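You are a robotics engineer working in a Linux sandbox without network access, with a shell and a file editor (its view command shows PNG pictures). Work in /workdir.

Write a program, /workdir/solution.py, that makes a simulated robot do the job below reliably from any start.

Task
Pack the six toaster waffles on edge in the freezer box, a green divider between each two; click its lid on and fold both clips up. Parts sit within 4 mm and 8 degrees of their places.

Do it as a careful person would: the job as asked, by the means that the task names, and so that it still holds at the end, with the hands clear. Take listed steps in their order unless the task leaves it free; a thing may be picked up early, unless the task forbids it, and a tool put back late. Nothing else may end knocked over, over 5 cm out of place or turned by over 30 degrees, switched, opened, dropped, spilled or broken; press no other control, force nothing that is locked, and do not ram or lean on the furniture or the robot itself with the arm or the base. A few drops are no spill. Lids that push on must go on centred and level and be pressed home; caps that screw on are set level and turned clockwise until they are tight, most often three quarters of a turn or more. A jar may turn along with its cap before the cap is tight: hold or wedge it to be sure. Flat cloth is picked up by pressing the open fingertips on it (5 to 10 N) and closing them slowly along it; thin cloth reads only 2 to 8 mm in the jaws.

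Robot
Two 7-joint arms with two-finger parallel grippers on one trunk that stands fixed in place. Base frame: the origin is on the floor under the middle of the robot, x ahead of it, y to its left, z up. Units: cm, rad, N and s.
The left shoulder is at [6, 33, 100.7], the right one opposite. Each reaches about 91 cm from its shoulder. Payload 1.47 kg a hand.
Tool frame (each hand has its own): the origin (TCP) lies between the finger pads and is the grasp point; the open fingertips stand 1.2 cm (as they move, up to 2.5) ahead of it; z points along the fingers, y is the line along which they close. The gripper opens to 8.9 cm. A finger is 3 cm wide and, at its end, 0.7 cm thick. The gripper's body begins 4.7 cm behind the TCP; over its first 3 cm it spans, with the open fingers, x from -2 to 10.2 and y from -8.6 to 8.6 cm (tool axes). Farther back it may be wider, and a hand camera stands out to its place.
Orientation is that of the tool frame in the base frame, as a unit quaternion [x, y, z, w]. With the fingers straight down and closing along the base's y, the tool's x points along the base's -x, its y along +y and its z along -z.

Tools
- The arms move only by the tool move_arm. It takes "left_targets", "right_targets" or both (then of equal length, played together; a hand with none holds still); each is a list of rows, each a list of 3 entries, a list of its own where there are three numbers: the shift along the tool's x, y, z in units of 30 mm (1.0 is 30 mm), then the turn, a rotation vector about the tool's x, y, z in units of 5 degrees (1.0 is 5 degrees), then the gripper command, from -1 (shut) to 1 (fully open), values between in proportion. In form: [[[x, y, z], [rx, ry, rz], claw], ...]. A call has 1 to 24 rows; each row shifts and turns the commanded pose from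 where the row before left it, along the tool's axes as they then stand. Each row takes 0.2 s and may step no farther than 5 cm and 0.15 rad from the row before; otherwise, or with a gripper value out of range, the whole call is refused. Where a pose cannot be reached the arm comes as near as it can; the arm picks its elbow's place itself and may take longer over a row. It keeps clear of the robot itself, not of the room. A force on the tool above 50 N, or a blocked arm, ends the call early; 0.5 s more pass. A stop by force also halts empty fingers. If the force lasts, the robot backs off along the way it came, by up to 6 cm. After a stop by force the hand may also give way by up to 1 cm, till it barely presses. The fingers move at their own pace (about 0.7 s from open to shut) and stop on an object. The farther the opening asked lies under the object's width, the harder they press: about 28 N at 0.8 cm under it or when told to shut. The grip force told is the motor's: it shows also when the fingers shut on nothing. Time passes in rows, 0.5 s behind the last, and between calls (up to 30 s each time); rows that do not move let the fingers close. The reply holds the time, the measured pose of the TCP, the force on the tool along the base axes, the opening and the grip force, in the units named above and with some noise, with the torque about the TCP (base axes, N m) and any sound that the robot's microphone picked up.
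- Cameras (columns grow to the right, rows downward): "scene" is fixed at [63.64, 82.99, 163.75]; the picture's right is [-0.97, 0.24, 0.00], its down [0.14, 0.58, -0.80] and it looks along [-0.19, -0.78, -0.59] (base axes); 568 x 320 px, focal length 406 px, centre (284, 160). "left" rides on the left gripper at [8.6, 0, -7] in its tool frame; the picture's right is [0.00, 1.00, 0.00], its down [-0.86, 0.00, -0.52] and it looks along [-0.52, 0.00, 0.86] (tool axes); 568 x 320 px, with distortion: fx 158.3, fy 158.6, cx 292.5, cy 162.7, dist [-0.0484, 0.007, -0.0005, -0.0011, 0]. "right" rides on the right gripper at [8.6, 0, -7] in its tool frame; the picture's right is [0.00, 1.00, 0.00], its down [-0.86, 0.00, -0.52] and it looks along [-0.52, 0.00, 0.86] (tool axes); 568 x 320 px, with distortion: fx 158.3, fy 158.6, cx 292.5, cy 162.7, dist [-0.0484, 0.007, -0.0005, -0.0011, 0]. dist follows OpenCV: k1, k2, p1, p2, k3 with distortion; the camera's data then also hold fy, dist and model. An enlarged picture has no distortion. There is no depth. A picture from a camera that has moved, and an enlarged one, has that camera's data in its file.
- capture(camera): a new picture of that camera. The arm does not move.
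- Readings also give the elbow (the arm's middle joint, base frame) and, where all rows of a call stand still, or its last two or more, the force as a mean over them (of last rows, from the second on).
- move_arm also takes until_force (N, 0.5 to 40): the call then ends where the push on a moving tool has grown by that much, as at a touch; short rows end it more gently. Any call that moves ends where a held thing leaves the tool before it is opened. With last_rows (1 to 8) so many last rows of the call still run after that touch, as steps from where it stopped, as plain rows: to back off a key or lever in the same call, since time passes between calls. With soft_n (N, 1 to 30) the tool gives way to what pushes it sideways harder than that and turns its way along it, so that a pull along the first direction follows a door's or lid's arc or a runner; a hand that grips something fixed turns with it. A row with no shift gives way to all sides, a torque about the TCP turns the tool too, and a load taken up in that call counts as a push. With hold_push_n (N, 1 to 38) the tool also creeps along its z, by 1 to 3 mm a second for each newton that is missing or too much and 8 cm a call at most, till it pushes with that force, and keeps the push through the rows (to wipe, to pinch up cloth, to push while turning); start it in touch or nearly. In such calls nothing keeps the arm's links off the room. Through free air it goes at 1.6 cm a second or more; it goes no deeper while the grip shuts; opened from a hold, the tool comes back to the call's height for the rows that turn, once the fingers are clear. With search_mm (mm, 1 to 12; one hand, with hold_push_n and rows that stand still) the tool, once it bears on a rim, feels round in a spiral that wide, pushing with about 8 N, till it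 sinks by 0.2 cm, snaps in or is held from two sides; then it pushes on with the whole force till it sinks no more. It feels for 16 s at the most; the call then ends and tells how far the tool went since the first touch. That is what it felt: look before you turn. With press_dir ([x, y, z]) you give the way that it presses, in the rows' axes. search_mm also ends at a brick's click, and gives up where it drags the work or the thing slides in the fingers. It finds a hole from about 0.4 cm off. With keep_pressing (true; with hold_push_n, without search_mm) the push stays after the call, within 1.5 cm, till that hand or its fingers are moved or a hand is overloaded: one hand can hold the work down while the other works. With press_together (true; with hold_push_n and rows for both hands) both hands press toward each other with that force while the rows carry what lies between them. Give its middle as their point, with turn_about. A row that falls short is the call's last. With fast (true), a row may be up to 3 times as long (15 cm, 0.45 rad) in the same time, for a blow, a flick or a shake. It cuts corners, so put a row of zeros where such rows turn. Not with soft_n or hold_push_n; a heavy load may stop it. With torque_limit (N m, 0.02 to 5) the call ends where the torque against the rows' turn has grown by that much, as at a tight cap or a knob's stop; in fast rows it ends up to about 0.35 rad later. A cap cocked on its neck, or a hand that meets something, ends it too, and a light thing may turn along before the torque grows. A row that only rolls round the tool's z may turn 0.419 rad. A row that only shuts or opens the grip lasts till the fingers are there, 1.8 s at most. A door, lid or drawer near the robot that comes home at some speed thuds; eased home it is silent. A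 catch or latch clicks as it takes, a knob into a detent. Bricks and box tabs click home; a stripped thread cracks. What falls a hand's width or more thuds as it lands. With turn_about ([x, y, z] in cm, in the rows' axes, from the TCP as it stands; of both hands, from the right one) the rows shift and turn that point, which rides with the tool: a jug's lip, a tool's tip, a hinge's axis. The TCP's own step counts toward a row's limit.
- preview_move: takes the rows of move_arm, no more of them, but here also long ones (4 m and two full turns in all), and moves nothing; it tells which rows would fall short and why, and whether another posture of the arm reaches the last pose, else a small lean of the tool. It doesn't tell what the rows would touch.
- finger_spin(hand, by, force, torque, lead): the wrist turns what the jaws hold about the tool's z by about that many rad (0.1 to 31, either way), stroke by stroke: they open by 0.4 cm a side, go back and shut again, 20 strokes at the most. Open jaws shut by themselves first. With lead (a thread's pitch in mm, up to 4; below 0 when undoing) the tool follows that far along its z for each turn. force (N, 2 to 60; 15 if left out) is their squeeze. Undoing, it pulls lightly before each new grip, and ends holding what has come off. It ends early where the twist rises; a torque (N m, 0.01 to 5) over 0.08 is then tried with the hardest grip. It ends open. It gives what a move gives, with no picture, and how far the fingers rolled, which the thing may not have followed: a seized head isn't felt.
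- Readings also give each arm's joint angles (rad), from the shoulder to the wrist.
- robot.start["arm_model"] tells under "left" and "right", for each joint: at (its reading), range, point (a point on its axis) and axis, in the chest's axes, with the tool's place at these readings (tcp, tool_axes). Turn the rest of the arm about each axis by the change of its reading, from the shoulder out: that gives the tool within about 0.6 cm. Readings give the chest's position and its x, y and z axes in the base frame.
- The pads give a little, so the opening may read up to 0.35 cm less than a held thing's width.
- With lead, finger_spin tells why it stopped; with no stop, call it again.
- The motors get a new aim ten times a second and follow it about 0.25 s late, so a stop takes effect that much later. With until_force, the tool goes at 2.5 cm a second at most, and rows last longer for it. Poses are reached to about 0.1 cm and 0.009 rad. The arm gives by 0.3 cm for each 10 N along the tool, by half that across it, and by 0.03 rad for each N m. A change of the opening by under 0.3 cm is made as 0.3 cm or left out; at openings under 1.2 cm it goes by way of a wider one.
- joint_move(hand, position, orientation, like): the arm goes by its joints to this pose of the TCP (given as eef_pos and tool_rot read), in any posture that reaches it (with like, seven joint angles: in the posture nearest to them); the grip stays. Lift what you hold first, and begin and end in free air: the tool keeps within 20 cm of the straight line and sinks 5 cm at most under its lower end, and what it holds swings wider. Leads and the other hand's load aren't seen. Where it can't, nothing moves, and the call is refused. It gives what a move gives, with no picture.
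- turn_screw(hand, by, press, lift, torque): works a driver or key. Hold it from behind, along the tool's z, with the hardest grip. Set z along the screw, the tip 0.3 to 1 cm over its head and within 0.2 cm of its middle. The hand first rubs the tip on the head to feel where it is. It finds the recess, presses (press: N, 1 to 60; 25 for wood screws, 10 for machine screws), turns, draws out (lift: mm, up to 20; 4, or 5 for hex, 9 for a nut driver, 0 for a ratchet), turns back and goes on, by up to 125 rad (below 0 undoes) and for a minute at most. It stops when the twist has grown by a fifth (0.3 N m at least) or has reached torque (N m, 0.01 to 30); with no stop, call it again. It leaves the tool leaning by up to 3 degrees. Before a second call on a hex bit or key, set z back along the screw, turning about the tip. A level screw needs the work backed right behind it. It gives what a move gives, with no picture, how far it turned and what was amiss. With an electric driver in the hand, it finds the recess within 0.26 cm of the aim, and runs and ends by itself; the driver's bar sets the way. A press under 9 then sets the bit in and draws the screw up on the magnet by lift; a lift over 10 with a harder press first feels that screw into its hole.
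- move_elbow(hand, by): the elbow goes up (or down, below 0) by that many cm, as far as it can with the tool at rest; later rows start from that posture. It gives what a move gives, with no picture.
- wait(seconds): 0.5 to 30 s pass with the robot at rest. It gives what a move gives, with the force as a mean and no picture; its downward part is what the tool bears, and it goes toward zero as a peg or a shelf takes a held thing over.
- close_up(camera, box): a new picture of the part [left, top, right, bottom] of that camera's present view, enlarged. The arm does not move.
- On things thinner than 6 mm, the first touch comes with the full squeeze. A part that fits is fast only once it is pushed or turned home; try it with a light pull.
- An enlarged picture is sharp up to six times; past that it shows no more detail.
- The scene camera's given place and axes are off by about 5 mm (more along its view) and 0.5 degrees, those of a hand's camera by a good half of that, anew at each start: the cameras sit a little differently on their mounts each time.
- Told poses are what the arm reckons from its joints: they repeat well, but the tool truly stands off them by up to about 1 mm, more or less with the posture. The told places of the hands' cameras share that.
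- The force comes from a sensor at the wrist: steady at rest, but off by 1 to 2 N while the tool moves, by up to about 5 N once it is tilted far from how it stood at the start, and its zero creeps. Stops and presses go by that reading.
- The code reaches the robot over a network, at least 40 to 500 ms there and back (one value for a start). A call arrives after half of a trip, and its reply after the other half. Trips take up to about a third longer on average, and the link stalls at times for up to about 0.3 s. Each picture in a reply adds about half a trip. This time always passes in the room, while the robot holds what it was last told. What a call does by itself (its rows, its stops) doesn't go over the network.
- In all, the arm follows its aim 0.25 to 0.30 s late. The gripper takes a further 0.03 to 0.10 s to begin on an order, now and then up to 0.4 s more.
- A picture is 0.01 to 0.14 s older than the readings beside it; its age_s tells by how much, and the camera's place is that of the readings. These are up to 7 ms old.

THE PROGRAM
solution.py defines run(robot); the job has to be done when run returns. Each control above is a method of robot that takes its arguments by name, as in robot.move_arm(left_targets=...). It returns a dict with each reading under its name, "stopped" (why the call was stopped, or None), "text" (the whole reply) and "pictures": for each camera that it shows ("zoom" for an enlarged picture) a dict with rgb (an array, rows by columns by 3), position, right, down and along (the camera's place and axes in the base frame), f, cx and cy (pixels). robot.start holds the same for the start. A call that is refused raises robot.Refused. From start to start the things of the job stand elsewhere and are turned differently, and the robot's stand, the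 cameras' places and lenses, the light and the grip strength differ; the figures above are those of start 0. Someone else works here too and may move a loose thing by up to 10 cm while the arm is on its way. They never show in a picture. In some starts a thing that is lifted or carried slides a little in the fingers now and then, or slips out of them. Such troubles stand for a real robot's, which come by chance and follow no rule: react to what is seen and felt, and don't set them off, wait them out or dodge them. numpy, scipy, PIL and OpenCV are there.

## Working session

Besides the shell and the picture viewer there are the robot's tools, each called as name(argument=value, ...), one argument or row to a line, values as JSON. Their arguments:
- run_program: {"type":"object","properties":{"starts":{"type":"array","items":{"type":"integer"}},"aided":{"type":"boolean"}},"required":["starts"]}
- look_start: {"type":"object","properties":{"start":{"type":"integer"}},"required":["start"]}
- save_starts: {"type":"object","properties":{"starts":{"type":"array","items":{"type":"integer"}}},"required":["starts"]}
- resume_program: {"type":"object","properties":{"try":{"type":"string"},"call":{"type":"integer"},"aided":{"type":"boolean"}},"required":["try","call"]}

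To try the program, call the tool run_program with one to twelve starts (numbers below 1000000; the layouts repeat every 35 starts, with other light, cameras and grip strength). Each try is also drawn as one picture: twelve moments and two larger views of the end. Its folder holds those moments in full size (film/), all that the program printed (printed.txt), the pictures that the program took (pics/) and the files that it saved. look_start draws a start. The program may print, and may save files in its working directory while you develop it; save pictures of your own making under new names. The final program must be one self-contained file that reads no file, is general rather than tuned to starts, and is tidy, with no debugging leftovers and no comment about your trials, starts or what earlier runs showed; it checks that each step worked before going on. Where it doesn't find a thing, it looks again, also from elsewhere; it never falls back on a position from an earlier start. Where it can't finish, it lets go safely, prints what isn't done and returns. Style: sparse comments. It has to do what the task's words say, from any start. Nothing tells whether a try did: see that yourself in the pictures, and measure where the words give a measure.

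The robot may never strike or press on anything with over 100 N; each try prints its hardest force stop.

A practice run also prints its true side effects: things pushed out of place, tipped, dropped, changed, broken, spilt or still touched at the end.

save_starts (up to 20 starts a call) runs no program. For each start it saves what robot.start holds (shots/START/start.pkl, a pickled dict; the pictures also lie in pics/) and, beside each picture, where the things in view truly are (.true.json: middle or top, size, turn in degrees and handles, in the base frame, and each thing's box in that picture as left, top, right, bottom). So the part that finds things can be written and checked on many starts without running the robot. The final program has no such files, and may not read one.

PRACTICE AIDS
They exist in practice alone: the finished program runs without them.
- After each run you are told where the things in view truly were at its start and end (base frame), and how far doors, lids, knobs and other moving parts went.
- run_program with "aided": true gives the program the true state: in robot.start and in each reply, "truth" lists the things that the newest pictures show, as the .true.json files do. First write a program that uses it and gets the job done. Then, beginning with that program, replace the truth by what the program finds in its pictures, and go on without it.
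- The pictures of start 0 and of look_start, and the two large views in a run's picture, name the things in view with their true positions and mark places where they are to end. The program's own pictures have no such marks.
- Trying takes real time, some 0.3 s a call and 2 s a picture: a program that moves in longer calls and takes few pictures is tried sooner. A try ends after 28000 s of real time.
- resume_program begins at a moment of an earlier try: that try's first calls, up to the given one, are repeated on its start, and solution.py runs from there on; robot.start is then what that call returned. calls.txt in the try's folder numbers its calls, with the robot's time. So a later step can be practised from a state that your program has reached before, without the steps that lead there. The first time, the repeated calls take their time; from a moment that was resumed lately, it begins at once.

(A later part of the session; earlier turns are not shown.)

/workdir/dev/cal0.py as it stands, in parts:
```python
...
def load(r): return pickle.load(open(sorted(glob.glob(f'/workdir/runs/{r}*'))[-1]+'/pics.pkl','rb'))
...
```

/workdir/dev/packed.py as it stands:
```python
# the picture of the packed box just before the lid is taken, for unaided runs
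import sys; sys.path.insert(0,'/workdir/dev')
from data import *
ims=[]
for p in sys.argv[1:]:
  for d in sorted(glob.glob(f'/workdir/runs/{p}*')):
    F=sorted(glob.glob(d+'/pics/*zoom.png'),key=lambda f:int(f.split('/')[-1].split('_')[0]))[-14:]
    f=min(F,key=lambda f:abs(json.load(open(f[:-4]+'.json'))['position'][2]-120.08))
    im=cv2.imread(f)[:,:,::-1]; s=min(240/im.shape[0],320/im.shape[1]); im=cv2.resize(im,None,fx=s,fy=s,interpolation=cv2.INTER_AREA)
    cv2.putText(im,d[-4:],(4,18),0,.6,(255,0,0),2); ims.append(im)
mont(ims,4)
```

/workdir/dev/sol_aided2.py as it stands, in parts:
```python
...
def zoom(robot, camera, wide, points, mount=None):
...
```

run_program(
  starts=[3070,3071,3072,3073,3074,3075,3076,3077,3078,3079,3080,3081],
)

```text
start 3070: the program ran to its end; ended at 462 s after 256 calls; force stops 0; side effects: none; picture: runs/044_start3070/film.png
truly, at the start (base frame, cm): freezer box middle [59.3, -23.0, 94.3], turned -42.0 degrees; divider middle [43.9, -20.4, 95.3], turned -33.0 degrees; divider middle [45.8, -17.4, 95.3], turned -33.0 degrees; divider middle [47.7, -14.3, 95.3], turned -33.0 degrees; divider middle [49.7, -11.3, 95.3], turned -33.0 degrees; divider middle [51.6, -8.3, 95.3], turned -33.0 degrees; toaster waffle middle [27.6, -6.8, 96.7], turned -60.0 degrees; toaster waffle middle [30.9, -4.9, 96.7], turned -60.0 degrees; toaster waffle middle [34.1, -3.1, 96.7], turned -60.0 degrees; toaster waffle middle [37.3, -1.3, 96.7], turned -60.0 degrees; toaster waffle middle [40.5, 0.5, 96.7], turned -60.0 degrees; toaster waffle middle [43.7, 2.4, 96.7], turned -60.0 degrees; freezer box lid middle [74.3, -40.0, 94.5], turned 141.0 degrees; toast rack middle [35.7, -2.2, 93.2], turned -60.0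 degrees; right box clip middle [65.1, -28.2, 95.9], turned to 90.0 degrees (shut 0.0, open 90.0); left box clip middle [53.4, -17.8, 95.9], turned to 90.0 degrees (shut 0.0, open 90.0)
truly, at the end (base frame, cm): freezer box middle [59.3, -22.6, 94.3], turned -43.0 degrees; divider middle [63.6, -18.1, 95.1], turned -43.0 degrees; divider middle [61.5, -20.4, 95.1], turned -43.0 degrees; divider middle [59.4, -22.7, 95.1], turned -43.0 degrees; divider middle [57.3, -25.0, 95.1], turned -43.0 degrees; divider middle [55.2, -27.2, 95.1], turned -43.0 degrees; toaster waffle middle [64.6, -16.9, 96.3], turned 137.0 degrees; toaster waffle middle [62.5, -19.2, 96.3], turned 137.0 degrees; toaster waffle middle [60.3, -21.5, 96.3], turned 137.0 degrees; toaster waffle middle [58.1, -23.8, 96.3], turned 137.0 degrees; toaster waffle middle [56.2, -25.9, 96.3], turned 137.0 degrees; toaster waffle middle [54.1, -28.4, 96.3], turned -43.0 degrees; freezer box lid middle [59.3, -22.6, 100.7], turned 137.0 degrees; left box clip middle [54.8, -18.4, 97.4], turned to -0.0 degrees (shut 0.0, open 90.0); right box clip middle [63.9, -26.9, 97.4], turned to -0.0 degrees (shut 0.0, open 90.0); divider holder middle [47.0, -15.5, 92.4], turned -33.0 degrees
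truly, parts that move: right box clip turns from 0 (shut) to 90 (open) degrees: 90 at the start, -0 to 90 on the way, -0 at the end; left box clip turns from 0 (shut) to 90 (open) degrees: 90 at the start, -0 to 90 on the way, -0 at the end
Done: the box is packed, its lid is on and both clips are up.

start 3071: the program ran to its end; ended at 459 s after 251 calls; force stops 0; side effects: none; picture: runs/044_start3071/film.png
truly, at the start (base frame, cm): freezer box middle [62.8, -29.7, 94.3], turned -52.0 degrees; divider middle [46.1, -20.8, 95.3], turned -55.0 degrees; divider middle [49.0, -18.7, 95.3], turned -55.0 degrees; divider middle [52.0, -16.6, 95.3], turned -55.0 degrees; divider middle [54.9, -14.6, 95.3], turned -55.0 degrees; divider middle [57.9, -12.5, 95.3], turned -55.0 degrees; toaster waffle middle [34.1, -13.3, 96.7], turned -49.0 degrees; toaster waffle middle [36.9, -10.9, 96.7], turned -49.0 degrees; toaster waffle middle [39.7, -8.4, 96.7], turned -49.0 degrees; toaster waffle middle [42.5, -6.0, 96.7], turned -49.0 degrees; toaster waffle middle [45.3, -3.5, 96.7], turned -49.0 degrees; toaster waffle middle [48.0, -1.1, 96.7], turned -49.0 degrees; freezer box lid middle [77.5, -49.1, 94.5], turned 24.0 degrees; toast rack middle [41.1, -7.2, 93.2], turned -49.0 degrees; batter bowl middle [56.4, 9.4, 95.5], turned -135.0 degrees; divider holder middle [52.0, -16.6, 92.4], turned -55.0 degrees
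truly, at the end (base frame, cm): freezer box middle [63.0, -29.8, 94.3], turned -52.0 degrees; divider middle [67.9, -26.1, 95.1], turned -52.0 degrees; divider middle [65.5, -28.0, 95.1], turned -52.0 degrees; divider middle [63.0, -29.9, 95.1], turned -52.0 degrees; divider middle [60.5, -31.8, 95.1], turned -52.0 degrees; divider middle [58.1, -33.7, 95.1], turned -52.0 degrees; toaster waffle middle [69.0, -25.0, 96.3], turned -52.0 degrees; toaster waffle middle [66.7, -27.0, 96.3], turned -52.0 degrees; toaster waffle middle [64.1, -29.0, 96.3], turned -52.0 degrees; toaster waffle middle [61.9, -30.9, 96.3], turned -52.0 degrees; toaster waffle middle [59.4, -32.7, 96.3], turned -52.0 degrees; toaster waffle middle [56.9, -34.7, 96.3], turned -52.0 degrees; freezer box lid middle [63.0, -29.8, 100.7], turned 128.0 degrees; left box clip middle [59.2, -24.9, 97.4], turned to -0.0 degrees (shut 0.0, open 90.0); right box clip middle [66.7, -34.7, 97.4], turned to -0.0 degrees (shut 0.0, open 90.0); divider holder middle [51.5, -17.0, 92.4], turned -53.0 degrees
truly, parts that move: left box clip turns from 0 (shut) to 90 (open) degrees: 90 at the start, -0 to 90 on the way, -0 at the end; right box clip turns from 0 (shut) to 90 (open) degrees: 90 at the start, -0 to 90 on the way, -0 at the end
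Done: the box is packed, its lid is on and both clips are up.

start 3072: the program ran to its end; ended at 405 s after 258 calls; force stops 0; side effects: none; picture: runs/044_start3072/film.png
truly, at the start (base frame, cm): freezer box middle [63.0, -29.5, 94.3], turned -66.0 degrees; divider middle [42.9, -23.7, 95.3], turned -47.0 degrees; divider middle [45.5, -21.2, 95.3], turned -47.0 degrees; divider middle [48.2, -18.8, 95.3], turned -47.0 degrees; divider middle [50.8, -16.3, 95.3], turned -47.0 degrees; divider middle [53.4, -13.9, 95.3], turned -47.0 degrees; toaster waffle middle [31.0, -11.6, 96.7], turned -51.0 degrees; toaster waffle middle [33.9, -9.3, 96.7], turned -51.0 degrees; toaster waffle middle [36.8, -7.0, 96.7], turned -51.0 degrees; toaster waffle middle [39.6, -4.7, 96.7], turned -51.0 degrees; toaster waffle middle [42.5, -2.4, 96.7], turned -51.0 degrees; toaster waffle middle [45.4, 0.0, 96.7], turned -51.0 degrees; freezer box lid middle [77.9, -49.3, 94.5], turned 139.0 degrees; toast rack middle [38.2, -5.8, 93.2], turned -51.0 degrees; divider holder middle [48.2, -18.8, 92.4], turned -47.0 degrees; batter bowl middle [56.4, 9.4, 95.5], turned -135.0 degrees
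truly, at the end (base frame, cm): freezer box middle [63.2, -29.5, 94.3], turned -69.0 degrees; divider middle [69.0, -27.3, 95.1], turned -69.0 degrees; divider middle [66.1, -28.4, 95.1], turned -69.0 degrees; divider middle [63.2, -29.5, 95.1], turned -69.0 degrees; divider middle [60.3, -30.6, 95.1], turned -69.0 degrees; divider middle [57.4, -31.7, 95.1], turned -69.0 degrees; toaster waffle middle [70.5, -26.7, 96.3], turned -69.0 degrees; toaster waffle middle [67.5, -28.0, 96.3], turned -69.0 degrees; toaster waffle middle [64.7, -29.0, 96.3], turned -69.0 degrees; toaster waffle middle [61.6, -30.1, 96.4], turned -69.0 degrees; toaster waffle middle [58.7, -31.1, 96.4], turned -69.0 degrees; toaster waffle middle [55.9, -32.4, 96.4], turned -69.0 degrees; freezer box lid middle [63.2, -29.5, 100.7], turned 111.0 degrees; right box clip middle [65.4, -35.2, 97.4], turned to -0.0 degrees (shut 0.0, open 90.0); divider holder middle [48.2, -18.7, 92.4], turned -47.0 degrees; left box clip middle [60.9, -23.7, 97.4], turned to -0.0 degrees (shut 0.0, open 90.0)
truly, parts that move: right box clip turns from 0 (shut) to 90 (open) degrees: 90 at the start, -0 to 90 on the way, -0 at the end; left box clip turns from 0 (shut) to 90 (open) degrees: 90 at the start, -0 to 90 on the way, -0 at the end
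Trying again: stopped in row 1 (right hand): the held thing left the tool; the commanded pose is now the measured one
Done: the box is packed, its lid is on and both clips are up.

start 3073: the program ran to its end; ended at 395 s after 243 calls; force stops 0; side effects: none; picture: runs/044_start3073/film.png
truly, at the start (base frame, cm): freezer box middle [55.3, -25.5, 94.3], turned -43.0 degrees; divider middle [38.0, -21.3, 95.3], turned -44.0 degrees; divider middle [40.5, -18.7, 95.3], turned -44.0 degrees; divider middle [43.0, -16.1, 95.3], turned -44.0 degrees; divider middle [45.5, -13.5, 95.3], turned -44.0 degrees; divider middle [48.0, -10.9, 95.3], turned -44.0 degrees; toaster waffle middle [30.7, -8.6, 96.7], turned -39.0 degrees; toaster waffle middle [33.1, -5.8, 96.7], turned -39.0 degrees; toaster waffle middle [35.4, -2.9, 96.7], turned -39.0 degrees; toaster waffle middle [37.8, -0.1, 96.7], turned -39.0 degrees; toaster waffle middle [40.1, 2.8, 96.7], turned -39.0 degrees; toaster waffle middle [42.5, 5.7, 96.7], turned -39.0 degrees; freezer box lid middle [72.6, -40.3, 94.5], turned 163.0 degrees; toast rack middle [36.6, -1.5, 93.2], turned -39.0 degrees; batter bowl middle [52.8, 13.0, 95.5], turned -135.0 degrees; divider holder middle [43.0, -16.1, 92.4], turned -44.0 degrees
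truly, at the end (base frame, cm): freezer box middle [55.2, -25.4, 94.3], turned -45.0 degrees; divider middle [59.6, -21.0, 95.1], turned -45.0 degrees; divider middle [57.4, -23.3, 95.1], turned -45.0 degrees; divider middle [55.2, -25.4, 95.1], turned -45.0 degrees; divider middle [53.0, -27.6, 95.1], turned -45.0 degrees; divider middle [50.8, -29.8, 95.1], turned -45.0 degrees; toaster waffle middle [60.8, -19.9, 96.3], turned -45.0 degrees; toaster waffle middle [58.5, -22.1, 96.3], turned -45.0 degrees; toaster waffle middle [56.3, -24.3, 96.3], turned -45.0 degrees; toaster waffle middle [54.0, -26.6, 96.3], turned -45.0 degrees; toaster waffle middle [52.0, -28.7, 96.3], turned -45.0 degrees; toaster waffle middle [49.8, -30.8, 96.3], turned -45.0 degrees; freezer box lid middle [55.2, -25.4, 100.7], turned 135.0 degrees; left box clip middle [50.8, -21.0, 97.4], turned to -0.0 degrees (shut 0.0, open 90.0); right box clip middle [59.5, -29.7, 97.4], turned to -0.0 degrees (shut 0.0, open 90.0); divider holder middle [42.8, -16.3, 92.4], turned -44.0 degrees
truly, parts that move: left box clip turns from 0 (shut) to 90 (open) degrees: 90 at the start, -0 to 90 on the way, -0 at the end; right box clip turns from 0 (shut) to 90 (open) degrees: 90 at the start, -0 to 90 on the way, -0 at the end
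Done: the box is packed, its lid is on and both clips are up.

start 3074: the program ran to its end; ended at 389 s after 240 calls; force stops 0; side effects: none; picture: runs/044_start3074/film.png
truly, at the start (base frame, cm): freezer box middle [59.6, -18.6, 94.3], turned 140.0 degrees; divider middle [46.2, -10.9, 95.3], turned -39.0 degrees; divider middle [48.4, -8.1, 95.3], turned -39.0 degrees; divider middle [50.7, -5.3, 95.3], turned -39.0 degrees; divider middle [53.0, -2.5, 95.3], turned -39.0 degrees; divider middle [55.2, 0.3, 95.3], turned -39.0 degrees; toaster waffle middle [30.6, -5.8, 96.7], turned -45.0 degrees; toaster waffle middle [33.3, -3.1, 96.7], turned -45.0 degrees; toaster waffle middle [35.9, -0.5, 96.7], turned -45.0 degrees; toaster waffle middle [38.5, 2.1, 96.7], turned -45.0 degrees; toaster waffle middle [41.1, 4.7, 96.7], turned -45.0 degrees; toaster waffle middle [43.7, 7.3, 96.7], turned -45.0 degrees; freezer box lid middle [73.9, -35.7, 94.5], turned -156.0 degrees; batter bowl middle [56.4, 16.5, 95.5], turned -135.0 degrees; toast rack middle [37.2, 0.8, 93.2], turned -45.0 degrees; divider holder middle [50.7, -5.3, 92.4], turned -39.0 degrees
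truly, at the end (base frame, cm): freezer box middle [59.8, -18.6, 94.3], turned 139.0 degrees; divider middle [63.9, -13.9, 95.1], turned -41.0 degrees; divider middle [61.9, -16.2, 95.1], turned -41.0 degrees; divider middle [59.7, -18.6, 95.1], turned -41.0 degrees; divider middle [57.7, -21.0, 95.1], turned -41.0 degrees; divider middle [55.8, -23.3, 95.1], turned -41.0 degrees; toaster waffle middle [64.8, -12.8, 96.4], turned -41.0 degrees; toaster waffle middle [62.9, -15.2, 96.4], turned -41.0 degrees; toaster waffle middle [60.9, -17.5, 96.4], turned -41.0 degrees; toaster waffle middle [58.7, -19.7, 96.3], turned -41.0 degrees; toaster waffle middle [56.7, -22.1, 96.4], turned -41.0 degrees; toaster waffle middle [54.7, -24.5, 96.4], turned -41.0 degrees; freezer box lid middle [59.8, -18.6, 100.7], turned -41.0 degrees; right box clip middle [55.1, -14.5, 97.4], turned to -0.0 degrees (shut 0.0, open 90.0); batter bowl middle [56.4, 16.5, 95.5], turned -135.0 degrees
truly, parts that move: right box clip turns from 0 (shut) to 90 (open) degrees: 90 at the start, -0 to 90 on the way, -0 at the end; left box clip turns from 0 (shut) to 90 (open) degrees: 90 at the start, -0 to 90 on the way, -0 at the end
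Done: the box is packed, its lid is on and both clips are up.

start 3075: the program ran to its end; ended at 141 s after 95 calls; force stops 0; side effects: none; picture: runs/044_start3075/film.png
truly, at the start (base frame, cm): freezer box middle [63.6, -20.2, 94.3], turned -49.0 degrees; divider middle [43.6, -17.9, 95.3], turned -41.0 degrees; divider middle [46.0, -15.2, 95.3], turned -41.0 degrees; divider middle [48.3, -12.5, 95.3], turned -41.0 degrees; divider middle [50.7, -9.8, 95.3], turned -41.0 degrees; divider middle [53.0, -7.0, 95.3], turned -41.0 degrees; toaster waffle middle [31.4, -6.3, 96.7], turned -40.0 degrees; toaster waffle middle [33.7, -3.4, 96.7], turned -40.0 degrees; toaster waffle middle [36.1, -0.6, 96.7], turned -40.0 degrees; toaster waffle middle [38.5, 2.2, 96.7], turned -40.0 degrees; toaster waffle middle [40.8, 5.1, 96.7], turned -40.0 degrees; toaster waffle middle [43.2, 7.9, 96.7], turned -40.0 degrees; freezer box lid middle [78.8, -42.5, 94.5], turned -144.0 degrees; toast rack middle [37.3, 0.8, 93.2], turned -40.0 degrees; divider holder middle [48.3, -12.5, 92.4], turned -41.0 degrees; batter bowl middle [56.4, 16.5, 95.5], turned -135.0 degrees
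truly, at the end (base frame, cm): freezer box middle [63.6, -20.2, 94.3], turned -50.0 degrees; divider middle [68.3, -16.2, 95.1], turned -50.0 degrees; divider middle [50.0, -10.1, 96.5], turned 49.0 degrees; divider middle [48.4, -12.4, 95.3], turned -41.0 degrees; divider middle [50.9, -9.5, 95.3], turned -41.0 degrees; divider middle [53.1, -7.0, 95.3], turned -41.0 degrees; toaster waffle middle [31.4, -6.3, 96.7], turned -40.0 degrees; toaster waffle middle [33.7, -3.4, 96.7], turned -40.0 degrees; toaster waffle middle [36.1, -0.6, 96.7], turned -40.0 degrees; toaster waffle middle [38.5, 2.2, 96.7], turned -40.0 degrees; toaster waffle middle [40.8, 5.1, 96.7], turned -40.0 degrees; toaster waffle middle [43.2, 7.9, 96.7], turned -40.0 degrees; freezer box lid middle [78.8, -42.5, 94.5], turned -144.0 degrees; batter bowl middle [56.4, 16.5, 95.5], turned -135.0 degrees
truly, parts that move: left box clip turns from 0 (shut) to 90 (open) degrees: 90 at the start, 90 to 90 on the way, 90 at the end; right box clip turns from 0 (shut) to 90 (open) degrees: 90 at the start, 90 to 90 on the way, 90 at the end
Trying again: stopped in row 8 (right hand): the held thing left the tool; the commanded pose is now the measured one
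Stopped: only 3 of the 4 dividers still to be packed stand ready. Not done: packing the dividers, packing the waffles, clicking the lid on, folding the clips up.

start 3076: the program ran to its end; ended at 419 s after 248 calls; force stops 0; side effects: none; picture: runs/044_start3076/film.png
truly, at the start (base frame, cm): freezer box middle [64.5, -19.7, 94.3], turned -49.0 degrees; divider middle [44.9, -12.4, 95.3], turned -60.0 degrees; divider middle [48.0, -10.6, 95.3], turned -60.0 degrees; divider middle [51.1, -8.8, 95.3], turned -60.0 degrees; divider middle [54.2, -7.0, 95.3], turned -60.0 degrees; divider middle [57.3, -5.2, 95.3], turned -60.0 degrees; toaster waffle middle [37.6, -2.9, 96.7], turned -47.0 degrees; toaster waffle middle [40.3, -0.4, 96.7], turned -47.0 degrees; toaster waffle middle [43.0, 2.1, 96.7], turned -47.0 degrees; toaster waffle middle [45.7, 4.6, 96.7], turned -47.0 degrees; toaster waffle middle [48.5, 7.1, 96.7], turned -47.0 degrees; toaster waffle middle [51.2, 9.6, 96.7], turned -47.0 degrees; freezer box lid middle [83.2, -37.1, 94.5], turned -145.0 degrees; toast rack middle [44.4, 3.4, 93.2], turned -47.0 degrees; batter bowl middle [59.9, 20.0, 95.5], turned -135.0 degrees; divider holder middle [51.1, -8.8, 92.4], turned -60.0 degrees
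truly, at the end (base frame, cm): freezer box middle [64.4, -19.6, 94.3], turned -50.0 degrees; divider middle [69.1, -15.6, 95.1], turned -50.0 degrees; divider middle [66.8, -17.6, 95.1], turned -50.0 degrees; divider middle [64.4, -19.7, 95.1], turned -50.0 degrees; divider middle [62.0, -21.7, 95.1], turned -50.0 degrees; divider middle [59.7, -23.7, 95.1], turned -50.0 degrees; toaster waffle middle [70.3, -14.7, 96.3], turned -50.0 degrees; toaster waffle middle [68.0, -16.8, 96.3], turned -50.0 degrees; toaster waffle middle [65.6, -18.5, 96.3], turned -50.0 degrees; toaster waffle middle [63.1, -20.7, 96.3], turned -50.0 degrees; toaster waffle middle [60.7, -22.7, 96.3], turned -50.0 degrees; toaster waffle middle [58.5, -24.5, 96.3], turned -50.0 degrees; freezer box lid middle [64.4, -19.6, 100.7], turned -50.0 degrees; batter bowl middle [59.9, 20.0, 95.5], turned -135.0 degrees
truly, parts that move: left box clip turns from 0 (shut) to 90 (open) degrees: 90 at the start, -0 to 90 on the way, -0 at the end; right box clip turns from 0 (shut) to 90 (open) degrees: 90 at the start, -0 to 90 on the way, -0 at the end
Done: the box is packed, its lid is on and both clips are up.

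start 3077: the program ran to its end; ended at 412 s after 288 calls; force stops 0; side effects: none; picture: runs/044_start3077/film.png
truly, at the start (base frame, cm): freezer box middle [65.0, 25.7, 94.3], turned -3.0 degrees; divider middle [52.3, 18.1, 95.3], turned 15.0 degrees; divider middle [51.3, 21.6, 95.3], turned 15.0 degrees; divider middle [50.4, 25.1, 95.3], turned 15.0 degrees; divider middle [49.4, 28.5, 95.3], turned 15.0 degrees; divider middle [48.5, 32.0, 95.3], turned 15.0 degrees; toaster waffle middle [37.2, 17.9, 96.8], turned 2.0 degrees; toaster waffle middle [37.0, 21.6, 96.8], turned 3.0 degrees; toaster waffle middle [36.8, 25.3, 96.7], turned 3.0 degrees; toaster waffle middle [36.6, 29.0, 96.8], turned 2.0 degrees; toaster waffle middle [36.4, 32.7, 96.8], turned 4.0 degrees; toaster waffle middle [36.3, 36.4, 96.8], turned 3.0 degrees; freezer box lid middle [85.5, 28.9, 94.5], turned -179.0 degrees; batter bowl middle [38.2, 51.5, 95.5], turned -90.0 degrees; toast rack middle [36.8, 27.2, 93.2], turned 3.0 degrees; divider holder middle [50.4, 25.1, 92.4], turned 15.0 degrees
truly, at the end (base frame, cm): freezer box middle [64.3, 26.4, 94.3], turned -4.0 degrees; freezer box lid middle [64.3, 26.4, 100.7], turned 176.0 degrees; batter bowl middle [38.0, 51.6, 95.5], turned -87.0 degrees; toast rack middle [36.8, 27.2, 93.2], turned 3.0 degrees; left box clip middle [58.2, 26.9, 97.4], turned to -0.0 degrees (shut 0.0, open 90.0); divider holder middle [50.4, 25.0, 92.4], turned 15.0 degrees; batter ladle middle [61.5, 45.3, 94.0], turned 0.0 degrees; paper towel middle [61.7, 57.9, 91.0], its own corners [[46.8, 63.5, 91.0], [48.8, 48.6, 91.0], [76.5, 52.3, 91.0], [74.5, 67.2, 91.0]], 100% lying open; waffle iron middle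 [40.5, 80.0, 95.7], turned -90.0 degrees
truly, parts that move: left box clip turns from 0 (shut) to 90 (open) degrees: 90 at the start, -0 to 90 on the way, -0 at the end; right box clip turns from 0 (shut) to 90 (open) degrees: 90 at the start, -0 to 90 on the way, -0 at the end
Trying again: stopped in row 4 (left hand): the held thing left the tool; the commanded pose is now the measured one
Trying again: stopped in row 6 (left hand): the held thing left the tool; the commanded pose is now the measured one
Done: the box is packed, its lid is on and both clips are up.

start 3078: the program ran to its end; ended at 364 s after 242 calls; force stops 0; side effects: none; picture: runs/044_start3078/film.png
truly, at the start (base frame, cm): freezer box middle [62.7, -23.0, 94.3], turned -58.0 degrees; divider middle [46.5, -16.4, 95.3], turned -30.0 degrees; divider middle [48.3, -13.3, 95.3], turned -30.0 degrees; divider middle [50.1, -10.1, 95.3], turned -30.0 degrees; divider middle [51.9, -7.0, 95.3], turned -30.0 degrees; divider middle [53.6, -3.9, 95.3], turned -30.0 degrees; toaster waffle middle [32.9, -6.7, 96.7], turned -46.0 degrees; toaster waffle middle [35.6, -4.1, 96.7], turned -46.0 degrees; toaster waffle middle [38.2, -1.5, 96.7], turned -46.0 degrees; toaster waffle middle [40.9, 1.1, 96.7], turned -46.0 degrees; toaster waffle middle [43.5, 3.6, 96.7], turned -46.0 degrees; toaster waffle middle [46.2, 6.2, 96.7], turned -46.0 degrees; freezer box lid middle [74.9, -38.8, 94.5], turned -45.0 degrees; toast rack middle [39.5, -0.2, 93.2], turned -46.0 degrees; divider holder middle [50.1, -10.1, 92.4], turned -30.0 degrees; batter bowl middle [56.4, 16.5, 95.5], turned -135.0 degrees
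truly, at the end (base frame, cm): freezer box middle [63.0, -23.0, 94.3], turned -59.0 degrees; divider middle [68.2, -19.8, 95.1], turned -59.0 degrees; divider middle [65.6, -21.4, 95.1], turned -59.0 degrees; divider middle [63.0, -22.9, 95.1], turned -59.0 degrees; divider middle [60.3, -24.6, 95.1], turned -59.0 degrees; divider middle [57.6, -26.2, 95.1], turned -59.0 degrees; toaster waffle middle [69.7, -19.0, 96.3], turned -59.0 degrees; toaster waffle middle [66.9, -20.7, 96.3], turned -59.0 degrees; toaster waffle middle [64.4, -22.3, 96.3], turned -59.0 degrees; toaster waffle middle [61.7, -23.8, 96.3], turned -59.0 degrees; toaster waffle middle [59.0, -25.5, 96.3], turned -59.0 degrees; toaster waffle middle [56.5, -27.0, 96.3], turned -59.0 degrees; freezer box lid middle [63.0, -23.0, 100.7], turned -59.0 degrees; right box clip middle [66.2, -28.3, 97.4], turned to -0.0 degrees (shut 0.0, open 90.0); left box clip middle [59.8, -17.7, 97.4], turned to -0.0 degrees (shut 0.0, open 90.0); batter bowl middle [56.4, 16.5, 95.5], turned -135.0 degrees
truly, parts that move: left box clip turns from 0 (shut) to 90 (open) degrees: 90 at the start, -0 to 90 on the way, -0 at the end; right box clip turns from 0 (shut) to 90 (open) degrees: 90 at the start, -0 to 90 on the way, -0 at the end
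Done: the box is packed, its lid is on and both clips are up.

start 3079: the program ran to its end; ended at 415 s after 247 calls; force stops 0; side effects: none; picture: runs/044_start3079/film.png
truly, at the start (base frame, cm): freezer box middle [62.2, -34.4, 94.3], turned -27.0 degrees; divider middle [43.3, -31.9, 95.3], turned -36.0 degrees; divider middle [45.4, -29.0, 95.3], turned -36.0 degrees; divider middle [47.5, -26.0, 95.3], turned -36.0 degrees; divider middle [49.6, -23.1, 95.3], turned -36.0 degrees; divider middle [51.7, -20.2, 95.3], turned -36.0 degrees; toaster waffle middle [30.4, -19.7, 96.7], turned -46.0 degrees; toaster waffle middle [33.0, -17.1, 96.7], turned -46.0 degrees; toaster waffle middle [35.7, -14.5, 96.7], turned -46.0 degrees; toaster waffle middle [38.3, -12.0, 96.7], turned -46.0 degrees; toaster waffle middle [41.0, -9.4, 96.7], turned -46.0 degrees; toaster waffle middle [43.6, -6.8, 96.7], turned -46.0 degrees; freezer box lid middle [76.7, -53.2, 94.5], turned 22.0 degrees; toast rack middle [37.0, -13.3, 93.2], turned -46.0 degrees; batter bowl middle [56.4, 2.3, 95.5], turned -135.0 degrees; divider holder middle [47.5, -26.0, 92.4], turned -36.0 degrees
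truly, at the end (base frame, cm): freezer box middle [62.0, -34.9, 94.3], turned -26.0 degrees; divider middle [64.8, -29.3, 95.1], turned -26.0 degrees; divider middle [63.5, -32.1, 95.1], turned -26.0 degrees; divider middle [62.1, -34.9, 95.1], turned -26.0 degrees; divider middle [60.7, -37.6, 95.1], turned -26.0 degrees; divider middle [59.3, -40.5, 95.1], turned -26.0 degrees; toaster waffle middle [65.4, -28.0, 96.4], turned -26.0 degrees; toaster waffle middle [64.1, -30.7, 96.4], turned -26.0 degrees; toaster waffle middle [62.8, -33.5, 96.4], turned -26.0 degrees; toaster waffle middle [61.4, -36.4, 96.4], turned -26.0 degrees; toaster waffle middle [60.0, -39.1, 96.4], turned -26.0 degrees; toaster waffle middle [58.4, -41.8, 96.4], turned -26.0 degrees; freezer box lid middle [62.0, -34.9, 100.7], turned 154.0 degrees; left box clip middle [56.5, -32.1, 97.4], turned to -0.0 degrees (shut 0.0, open 90.0); divider holder middle [47.5, -26.0, 92.4], turned -36.0 degrees; toast rack middle [37.0, -13.3, 93.2], turned -46.0 degrees
truly, parts that move: left box clip turns from 0 (shut) to 90 (open) degrees: 90 at the start, -0 to 90 on the way, -0 at the end; right box clip turns from 0 (shut) to 90 (open) degrees: 90 at the start, -0 to 90 on the way, -0 at the end
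Trying again: the left arm fell short
Done: the box is packed, its lid is on and both clips are up.

start 3080: the program ran to its end; ended at 417 s after 245 calls; force stops 0; side effects: none; picture: runs/044_start3080/film.png
truly, at the start (base frame, cm): freezer box middle [60.1, -22.3, 94.3], turned -38.0 degrees; divider middle [46.8, -12.5, 95.3], turned -39.0 degrees; divider middle [49.0, -9.7, 95.3], turned -39.0 degrees; divider middle [51.3, -6.8, 95.3], turned -39.0 degrees; divider middle [53.5, -4.0, 95.3], turned -39.0 degrees; divider middle [55.7, -1.2, 95.3], turned -39.0 degrees; toaster waffle middle [32.7, -5.3, 96.7], turned -49.0 degrees; toaster waffle middle [35.5, -2.9, 96.7], turned -49.0 degrees; toaster waffle middle [38.3, -0.4, 96.7], turned -49.0 degrees; toaster waffle middle [41.1, 2.0, 96.7], turned -49.0 degrees; toaster waffle middle [43.9, 4.4, 96.7], turned -49.0 degrees; toaster waffle middle [46.7, 6.8, 96.7], turned -49.0 degrees; freezer box lid middle [78.6, -36.2, 94.5], turned -116.0 degrees; toast rack middle [39.7, 0.8, 93.2], turned -49.0 degrees; batter bowl middle [56.4, 16.5, 95.5], turned -135.0 degrees; divider holder middle [51.3, -6.8, 92.4], turned -39.0 degrees
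truly, at the end (base frame, cm): freezer box middle [60.0, -22.5, 94.3], turned -39.0 degrees; divider middle [64.0, -17.7, 95.1], turned -39.0 degrees; divider middle [62.0, -20.1, 95.1], turned -39.0 degrees; divider middle [60.1, -22.5, 95.1], turned -39.0 degrees; divider middle [58.1, -24.9, 95.1], turned -39.0 degrees; divider middle [56.1, -27.4, 95.1], turned -39.0 degrees; toaster waffle middle [65.0, -16.6, 96.3], turned -39.0 degrees; toaster waffle middle [63.0, -19.1, 96.3], turned -39.0 degrees; toaster waffle middle [61.1, -21.5, 96.3], turned -39.0 degrees; toaster waffle middle [59.1, -23.8, 96.3], turned -39.0 degrees; toaster waffle middle [57.2, -26.2, 96.4], turned -39.0 degrees; toaster waffle middle [55.1, -28.7, 96.4], turned -39.0 degrees; freezer box lid middle [60.0, -22.5, 100.7], turned -39.0 degrees; left box clip middle [55.2, -18.6, 97.4], turned to -0.0 degrees (shut 0.0, open 90.0); right box clip middle [64.8, -26.4, 97.4], turned to -0.0 degrees (shut 0.0, open 90.0); batter bowl middle [56.4, 16.5, 95.5], turned -135.0 degrees
truly, parts that move: left box clip turns from 0 (shut) to 90 (open) degrees: 90 at the start, -0 to 90 on the way, -0 at the end; right box clip turns from 0 (shut) to 90 (open) degrees: 90 at the start, -0 to 90 on the way, -0 at the end
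Done: the box is packed, its lid is on and both clips are up.

start 3081: the program ran to its end; ended at 383 s after 245 calls; force stops 0; side effects: none; picture: runs/044_start3081/film.png
truly, at the start (base frame, cm): freezer box middle [63.2, -25.6, 94.3], turned -59.0 degrees; divider middle [45.5, -19.4, 95.3], turned -32.0 degrees; divider middle [47.4, -16.3, 95.3], turned -32.0 degrees; divider middle [49.3, -13.2, 95.3], turned -32.0 degrees; divider middle [51.2, -10.2, 95.3], turned -32.0 degrees; divider middle [53.1, -7.1, 95.3], turned -32.0 degrees; toaster waffle middle [34.3, -5.8, 96.7], turned -48.0 degrees; toaster waffle middle [37.0, -3.3, 96.7], turned -48.0 degrees; toaster waffle middle [39.8, -0.8, 96.7], turned -48.0 degrees; toaster waffle middle [42.6, 1.6, 96.7], turned -48.0 degrees; toaster waffle middle [45.3, 4.1, 96.7], turned -48.0 degrees; toaster waffle middle [48.1, 6.5, 96.7], turned -48.0 degrees; freezer box lid middle [81.8, -42.1, 94.5], turned 158.0 degrees; toast rack middle [41.2, 0.4, 93.2], turned -48.0 degrees; divider holder middle [49.3, -13.2, 92.4], turned -32.0 degrees; left box clip middle [59.2, -18.8, 95.9], turned to 90.0 degrees (shut 0.0, open 90.0)
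truly, at the end (base frame, cm): freezer box middle [62.8, -25.8, 94.3], turned -59.0 degrees; divider middle [68.2, -22.7, 95.1], turned -60.0 degrees; divider middle [65.5, -24.3, 95.1], turned -59.0 degrees; divider middle [62.9, -25.8, 95.1], turned -60.0 degrees; divider middle [60.2, -27.4, 95.1], turned -59.0 degrees; divider middle [57.5, -29.0, 95.1], turned -59.0 degrees; toaster waffle middle [69.4, -21.7, 96.4], turned -60.0 degrees; toaster waffle middle [66.7, -23.3, 96.4], turned -59.0 degrees; toaster waffle middle [64.1, -24.9, 96.4], turned -59.0 degrees; toaster waffle middle [61.6, -26.5, 96.4], turned -59.0 degrees; toaster waffle middle [58.7, -28.1, 96.4], turned -59.0 degrees; toaster waffle middle [56.2, -29.6, 96.4], turned -59.0 degrees; freezer box lid middle [62.8, -25.8, 100.7], turned 121.0 degrees; right box clip middle [66.0, -31.1, 97.4], turned to 0.0 degrees (shut 0.0, open 90.0); left box clip middle [59.7, -20.4, 97.4], turned to -0.0 degrees (shut 0.0, open 90.0); batter bowl middle [56.4, 16.5, 95.5], turned -135.0 degrees
truly, parts that move: left box clip turns from 0 (shut) to 90 (open) degrees: 90 at the start, -0 to 90 on the way, -0 at the end; right box clip turns from 0 (shut) to 90 (open) degrees: 90 at the start, 0 to 90 on the way, 0 at the end
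Done: the box is packed, its lid is on and both clips are up.
```

```bash
cd /workdir; rm -f v/a.png; python dev/packed.py 044; ls runs/044_start3075 runs/044_start3075/film
```

```text
runs/044_start3075:
calls.txt
film
film.png
pics
printed.txt
solution.py

runs/044_start3075/film:
00_0s.png
01_10s.png
02_22s.png
03_35s.png
04_47s.png
05_61s.png
06_75s.png
07_87s.png
08_102s.png
09_114s.png
10_127s.png
11_141s.png
```

View /workdir/runs/044_start3075/film.png

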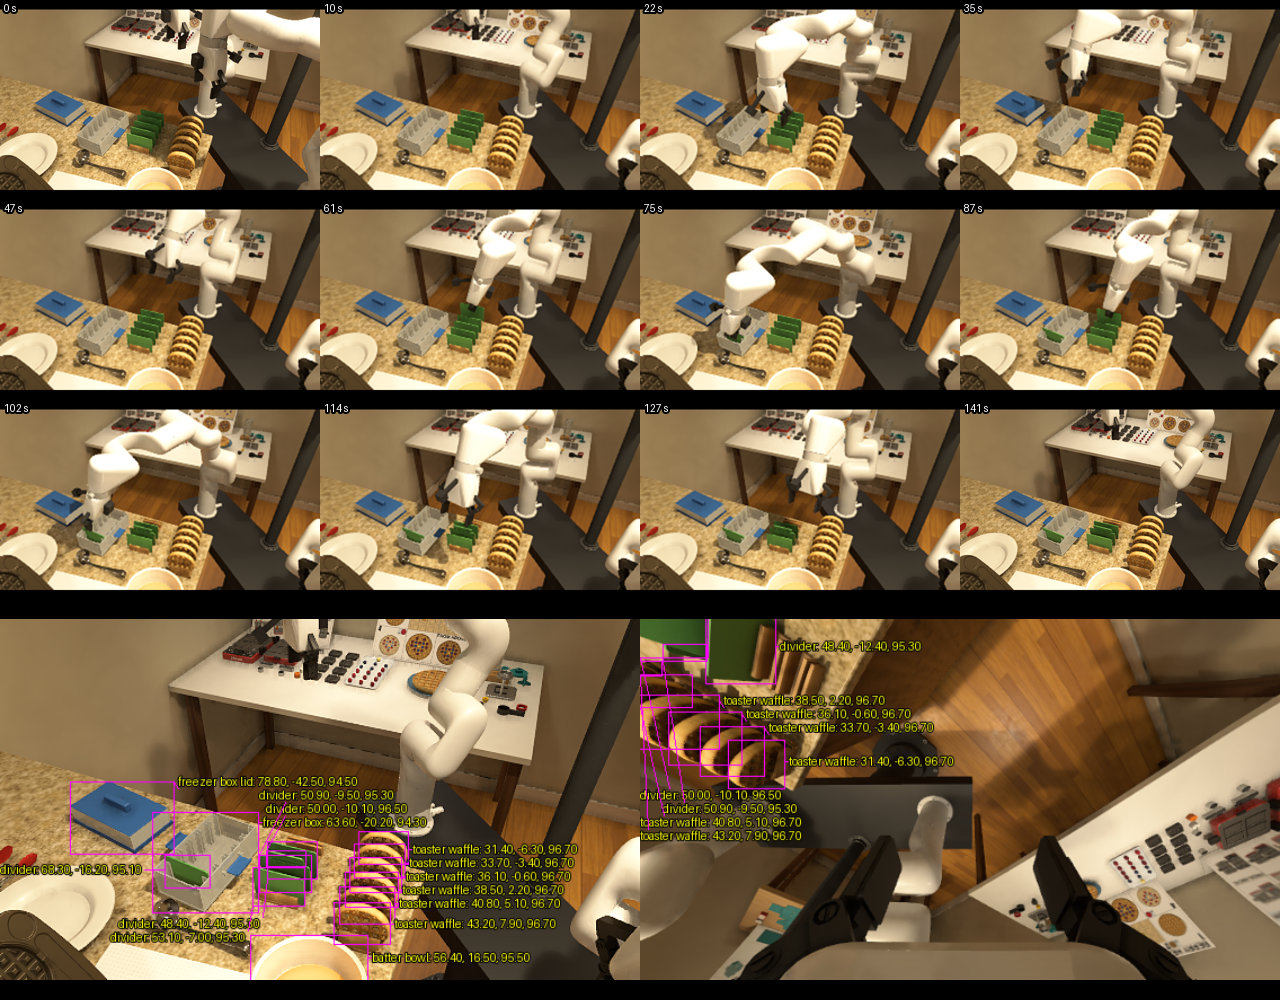

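View /workdir/v/a.png

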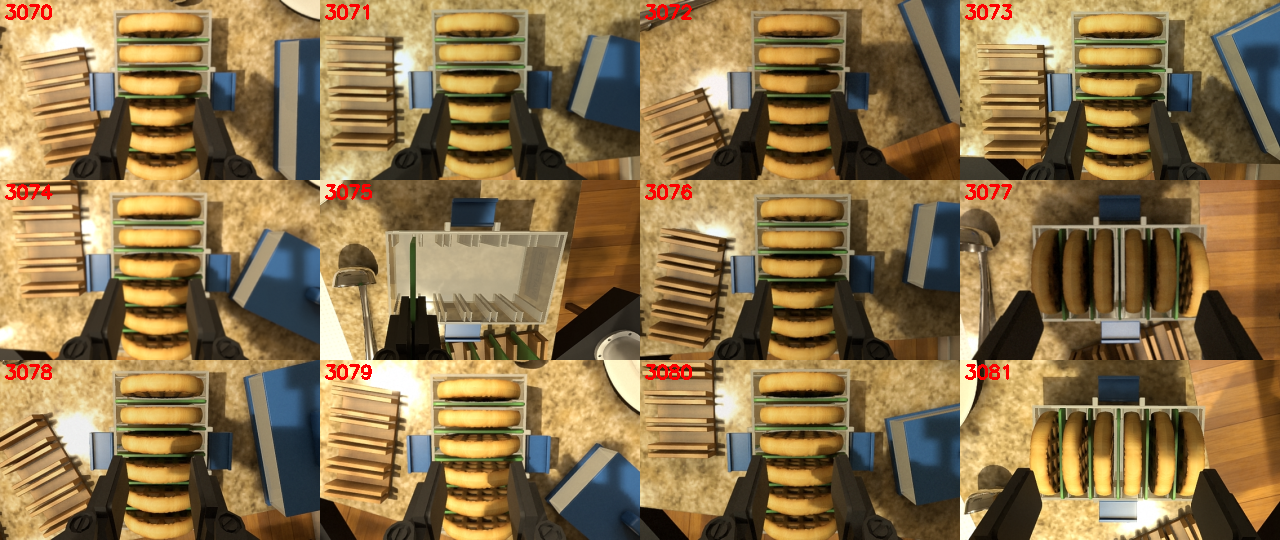

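```bash
cd /workdir && cat dev/packed.py; cat runs/044_start3077/printed.txt; sed -n 55,75p runs/044_start3075/calls.txt | cut -c1-260
```

```text
# the picture of the packed box just before the lid is taken, for unaided runs
import sys; sys.path.insert(0,'/workdir/dev')
from data import *
ims=[]
for p in sys.argv[1:]:
  for d in sorted(glob.glob(f'/workdir/runs/{p}*')):
    F=sorted(glob.glob(d+'/pics/*zoom.png'),key=lambda f:int(f.split('/')[-1].split('_')[0]))[-14:]
    f=min(F,key=lambda f:abs(json.load(open(f[:-4]+'.json'))['position'][2]-120.08))
    im=cv2.imread(f)[:,:,::-1]; s=min(240/im.shape[0],320/im.shape[1]); im=cv2.resize(im,None,fx=s,fy=s,interpolation=cv2.INTER_AREA)
    cv2.putText(im,d[-4:],(4,18),0,.6,(255,0,0),2); ims.append(im)
mont(ims,4)
Trying again: stopped in row 4 (left hand): the held thing left the tool; the commanded pose is now the measured one
Trying again: stopped in row 6 (left hand): the held thing left the tool; the commanded pose is now the measured one
Done: the box is packed, its lid is on and both clips are up.
55 94.7 s move_arm
56 94.9 s capture
57 96.8 s move_arm
58 97.0 s capture
59 98.3 s move_arm
60 98.5 s capture
61 102.0 s move_arm
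62 102.2 s close_up
63 105.3 s move_arm
64 105.5 s capture
65 107.5 s move_arm
66 107.6 s capture
67 109.0 s move_arm
68 109.1 s capture
69 111.4 s move_arm
70 111.6 s capture
71 112.9 s move_arm
72 113.1 s capture
73 114.4 s move_arm
74 114.6 s capture
75 117.2 s move_arm
```

```bash
cd /workdir && python - <<'E'
import glob,json,cv2
d='runs/044_start3077'
F=sorted(glob.glob(d+'/pics/*zoom.png'),key=lambda f:int(f.split('/')[-1].split('_')[0]))[-14:]
f=min(F,key=lambda f:abs(json.load(open(f[:-4]+'.json'))['position'][2]-120.08))
print(f)
im=cv2.imread(f); print(im.shape)
cv2.imwrite('v/b.png',cv2.resize(im,None,fx=2.2,fy=2.2,interpolation=cv2.INTER_CUBIC))
E
cat runs/044_start3077/calls.txt | awk '{printf "%s:%s ", $1, substr($4,1,2)} END{print ""}' | cut -c1-2200
```

```text
runs/044_start3077/pics/247_zoom.png
(319, 568, 3)
1:mo 2:mo 3:mo 4:ca 5:mo 6:mo 7:ca 8:mo 9:ca 10:mo 11:ca 12:mo 13:ca 14:mo 15:ca 16:mo 17:ca 18:mo 19:ca 20:mo 21:ca 22:mo 23:ca 24:mo 25:ca 26:mo 27:ca 28:mo 29:ca 30:mo 31:ca 32:mo 33:cl 34:mo 35:mo 36:mo 37:mo 38:cl 39:mo 40:mo 41:mo 42:mo 43:mo 44:mo 45:mo 46:cl 47:mo 48:cl 49:mo 50:mo 51:mo 52:mo 53:cl 54:mo 55:mo 56:mo 57:mo 58:mo 59:mo 60:mo 61:cl 62:mo 63:cl 64:mo 65:mo 66:mo 67:mo 68:mo 69:mo 70:ca 71:mo 72:ca 73:mo 74:ca 75:mo 76:cl 77:mo 78:mo 79:mo 80:mo 81:cl 82:mo 83:mo 84:mo 85:mo 86:mo 87:mo 88:mo 89:cl 90:mo 91:cl 92:mo 93:mo 94:mo 95:mo 96:cl 97:mo 98:mo 99:mo 100:mo 101:mo 102:mo 103:mo 104:cl 105:mo 106:cl 107:mo 108:mo 109:mo 110:mo 111:cl 112:mo 113:mo 114:mo 115:mo 116:mo 117:mo 118:mo 119:cl 120:mo 121:ca 122:mo 123:ca 124:mo 125:ca 126:mo 127:ca 128:mo 129:ca 130:mo 131:ca 132:mo 133:cl 134:mo 135:mo 136:mo 137:mo 138:cl 139:mo 140:mo 141:mo 142:mo 143:mo 144:cl 145:mo 146:cl 147:mo 148:mo 149:mo 150:mo 151:cl 152:mo 153:mo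 154:mo 155:mo 156:mo 157:cl 158:mo 159:cl 160:mo 161:mo 162:mo 163:mo 164:cl 165:mo 166:mo 167:mo 168:mo 169:mo 170:cl 171:mo 172:cl 173:mo 174:mo 175:mo 176:mo 177:cl 178:mo 179:mo 180:mo 181:mo 182:mo 183:cl 184:mo 185:cl 186:mo 187:mo 188:mo 189:mo 190:cl 191:mo 192:mo 193:mo 194:mo 195:mo 196:cl 197:mo 198:cl 199:mo 200:mo 201:mo 202:mo 203:cl 204:mo 205:mo 206:mo 207:mo 208:mo 209:cl 210:mo 211:cl 212:mo 213:cl 214:mo 215:mo 216:cl 217:mo 218:mo 219:mo 220:mo 221:ca 222:mo 223:ca 224:mo 225:ca 226:mo 227:ca 228:mo 229:ca 230:mo 231:ca 232:mo 233:cl 234:mo 235:cl 236:mo 237:mo 238:cl 239:mo 240:cl 241:mo 242:cl 243:mo 244:mo 245:mo 246:mo 247:mo 248:mo 249:mo 250:mo 251:mo 252:mo 253:mo 254:mo 255:cl 256:mo 257:mo 258:mo 259:mo 260:mo 261:mo 262:mo 263:mo 264:mo 265:mo 266:mo 267:mo 268:mo 269:mo 270:mo 271:mo 272:mo 273:mo 274:mo 275:mo 276:mo 277:mo 278:cl 279:mo 280:cl 281:mo 282:mo 283:mo 284:mo 285:ca 286:mo 287:mo 288:jo 
```

View /workdir/v/b.png

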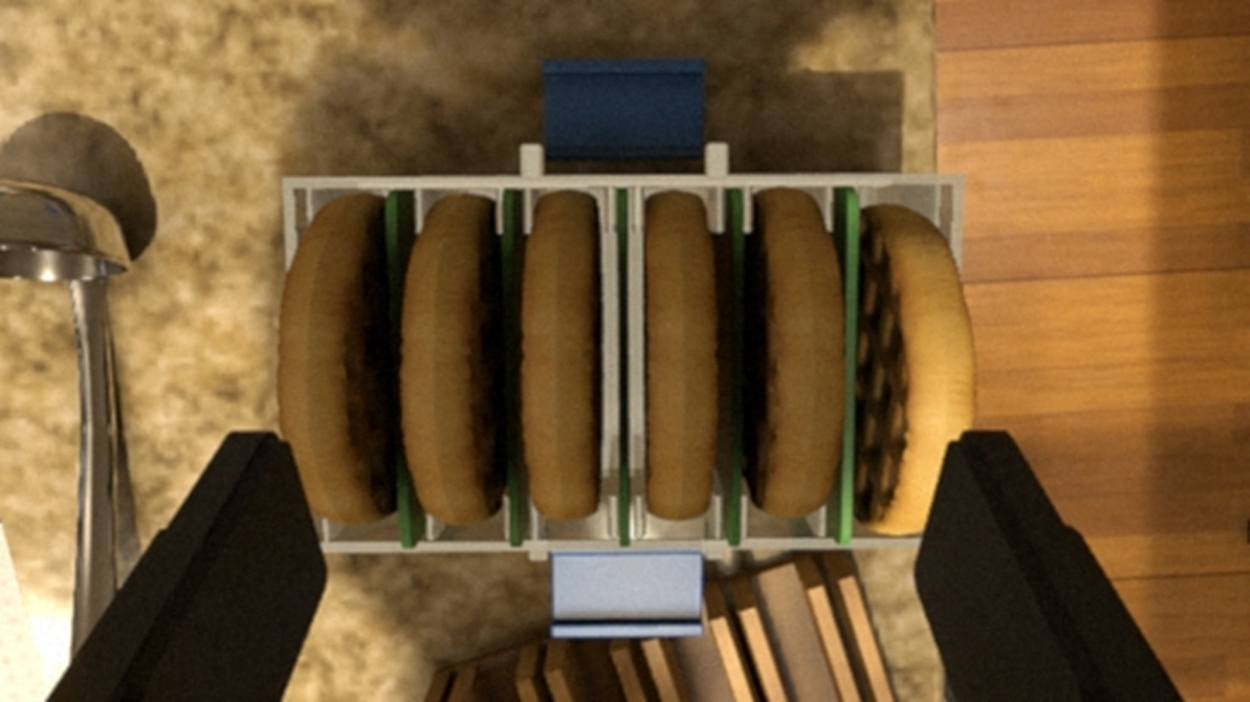

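```bash
cd /workdir; cat dev/moved.py; ls runs | awk -F'start' '{ if ($2 % 35 == 32) print $0 }'
```

```text
# dev/moved.py RUN name.. : when did these things move (by the truth at each picture)
import sys; sys.path.insert(0,'/workdir/dev')
from data import *
r=Run(sys.argv[1]); last={}
for e in r.log:
    if e.get('call') and e['pic'] is not None:
        T=e['rep'].get('truth') or []
        for name in sys.argv[2:]:
            now=[t for t in T if name in t['name']]
            for t in now:
                old=last.setdefault(t['name'],[])
                if all(np.linalg.norm(np.subtract(t['centre'],o))>.35 for o in old):
                    print(e['n'],'pic',e['pic'],t['name'],t['centre'],t.get('yaw'),t.get('size'))
                    old.append(t['centre'])
010_start32
015_start32
016_start102
018_start102
019_start1012
020_start1082
029_start2132
030_start3042
033_start2027
044_start3077
```

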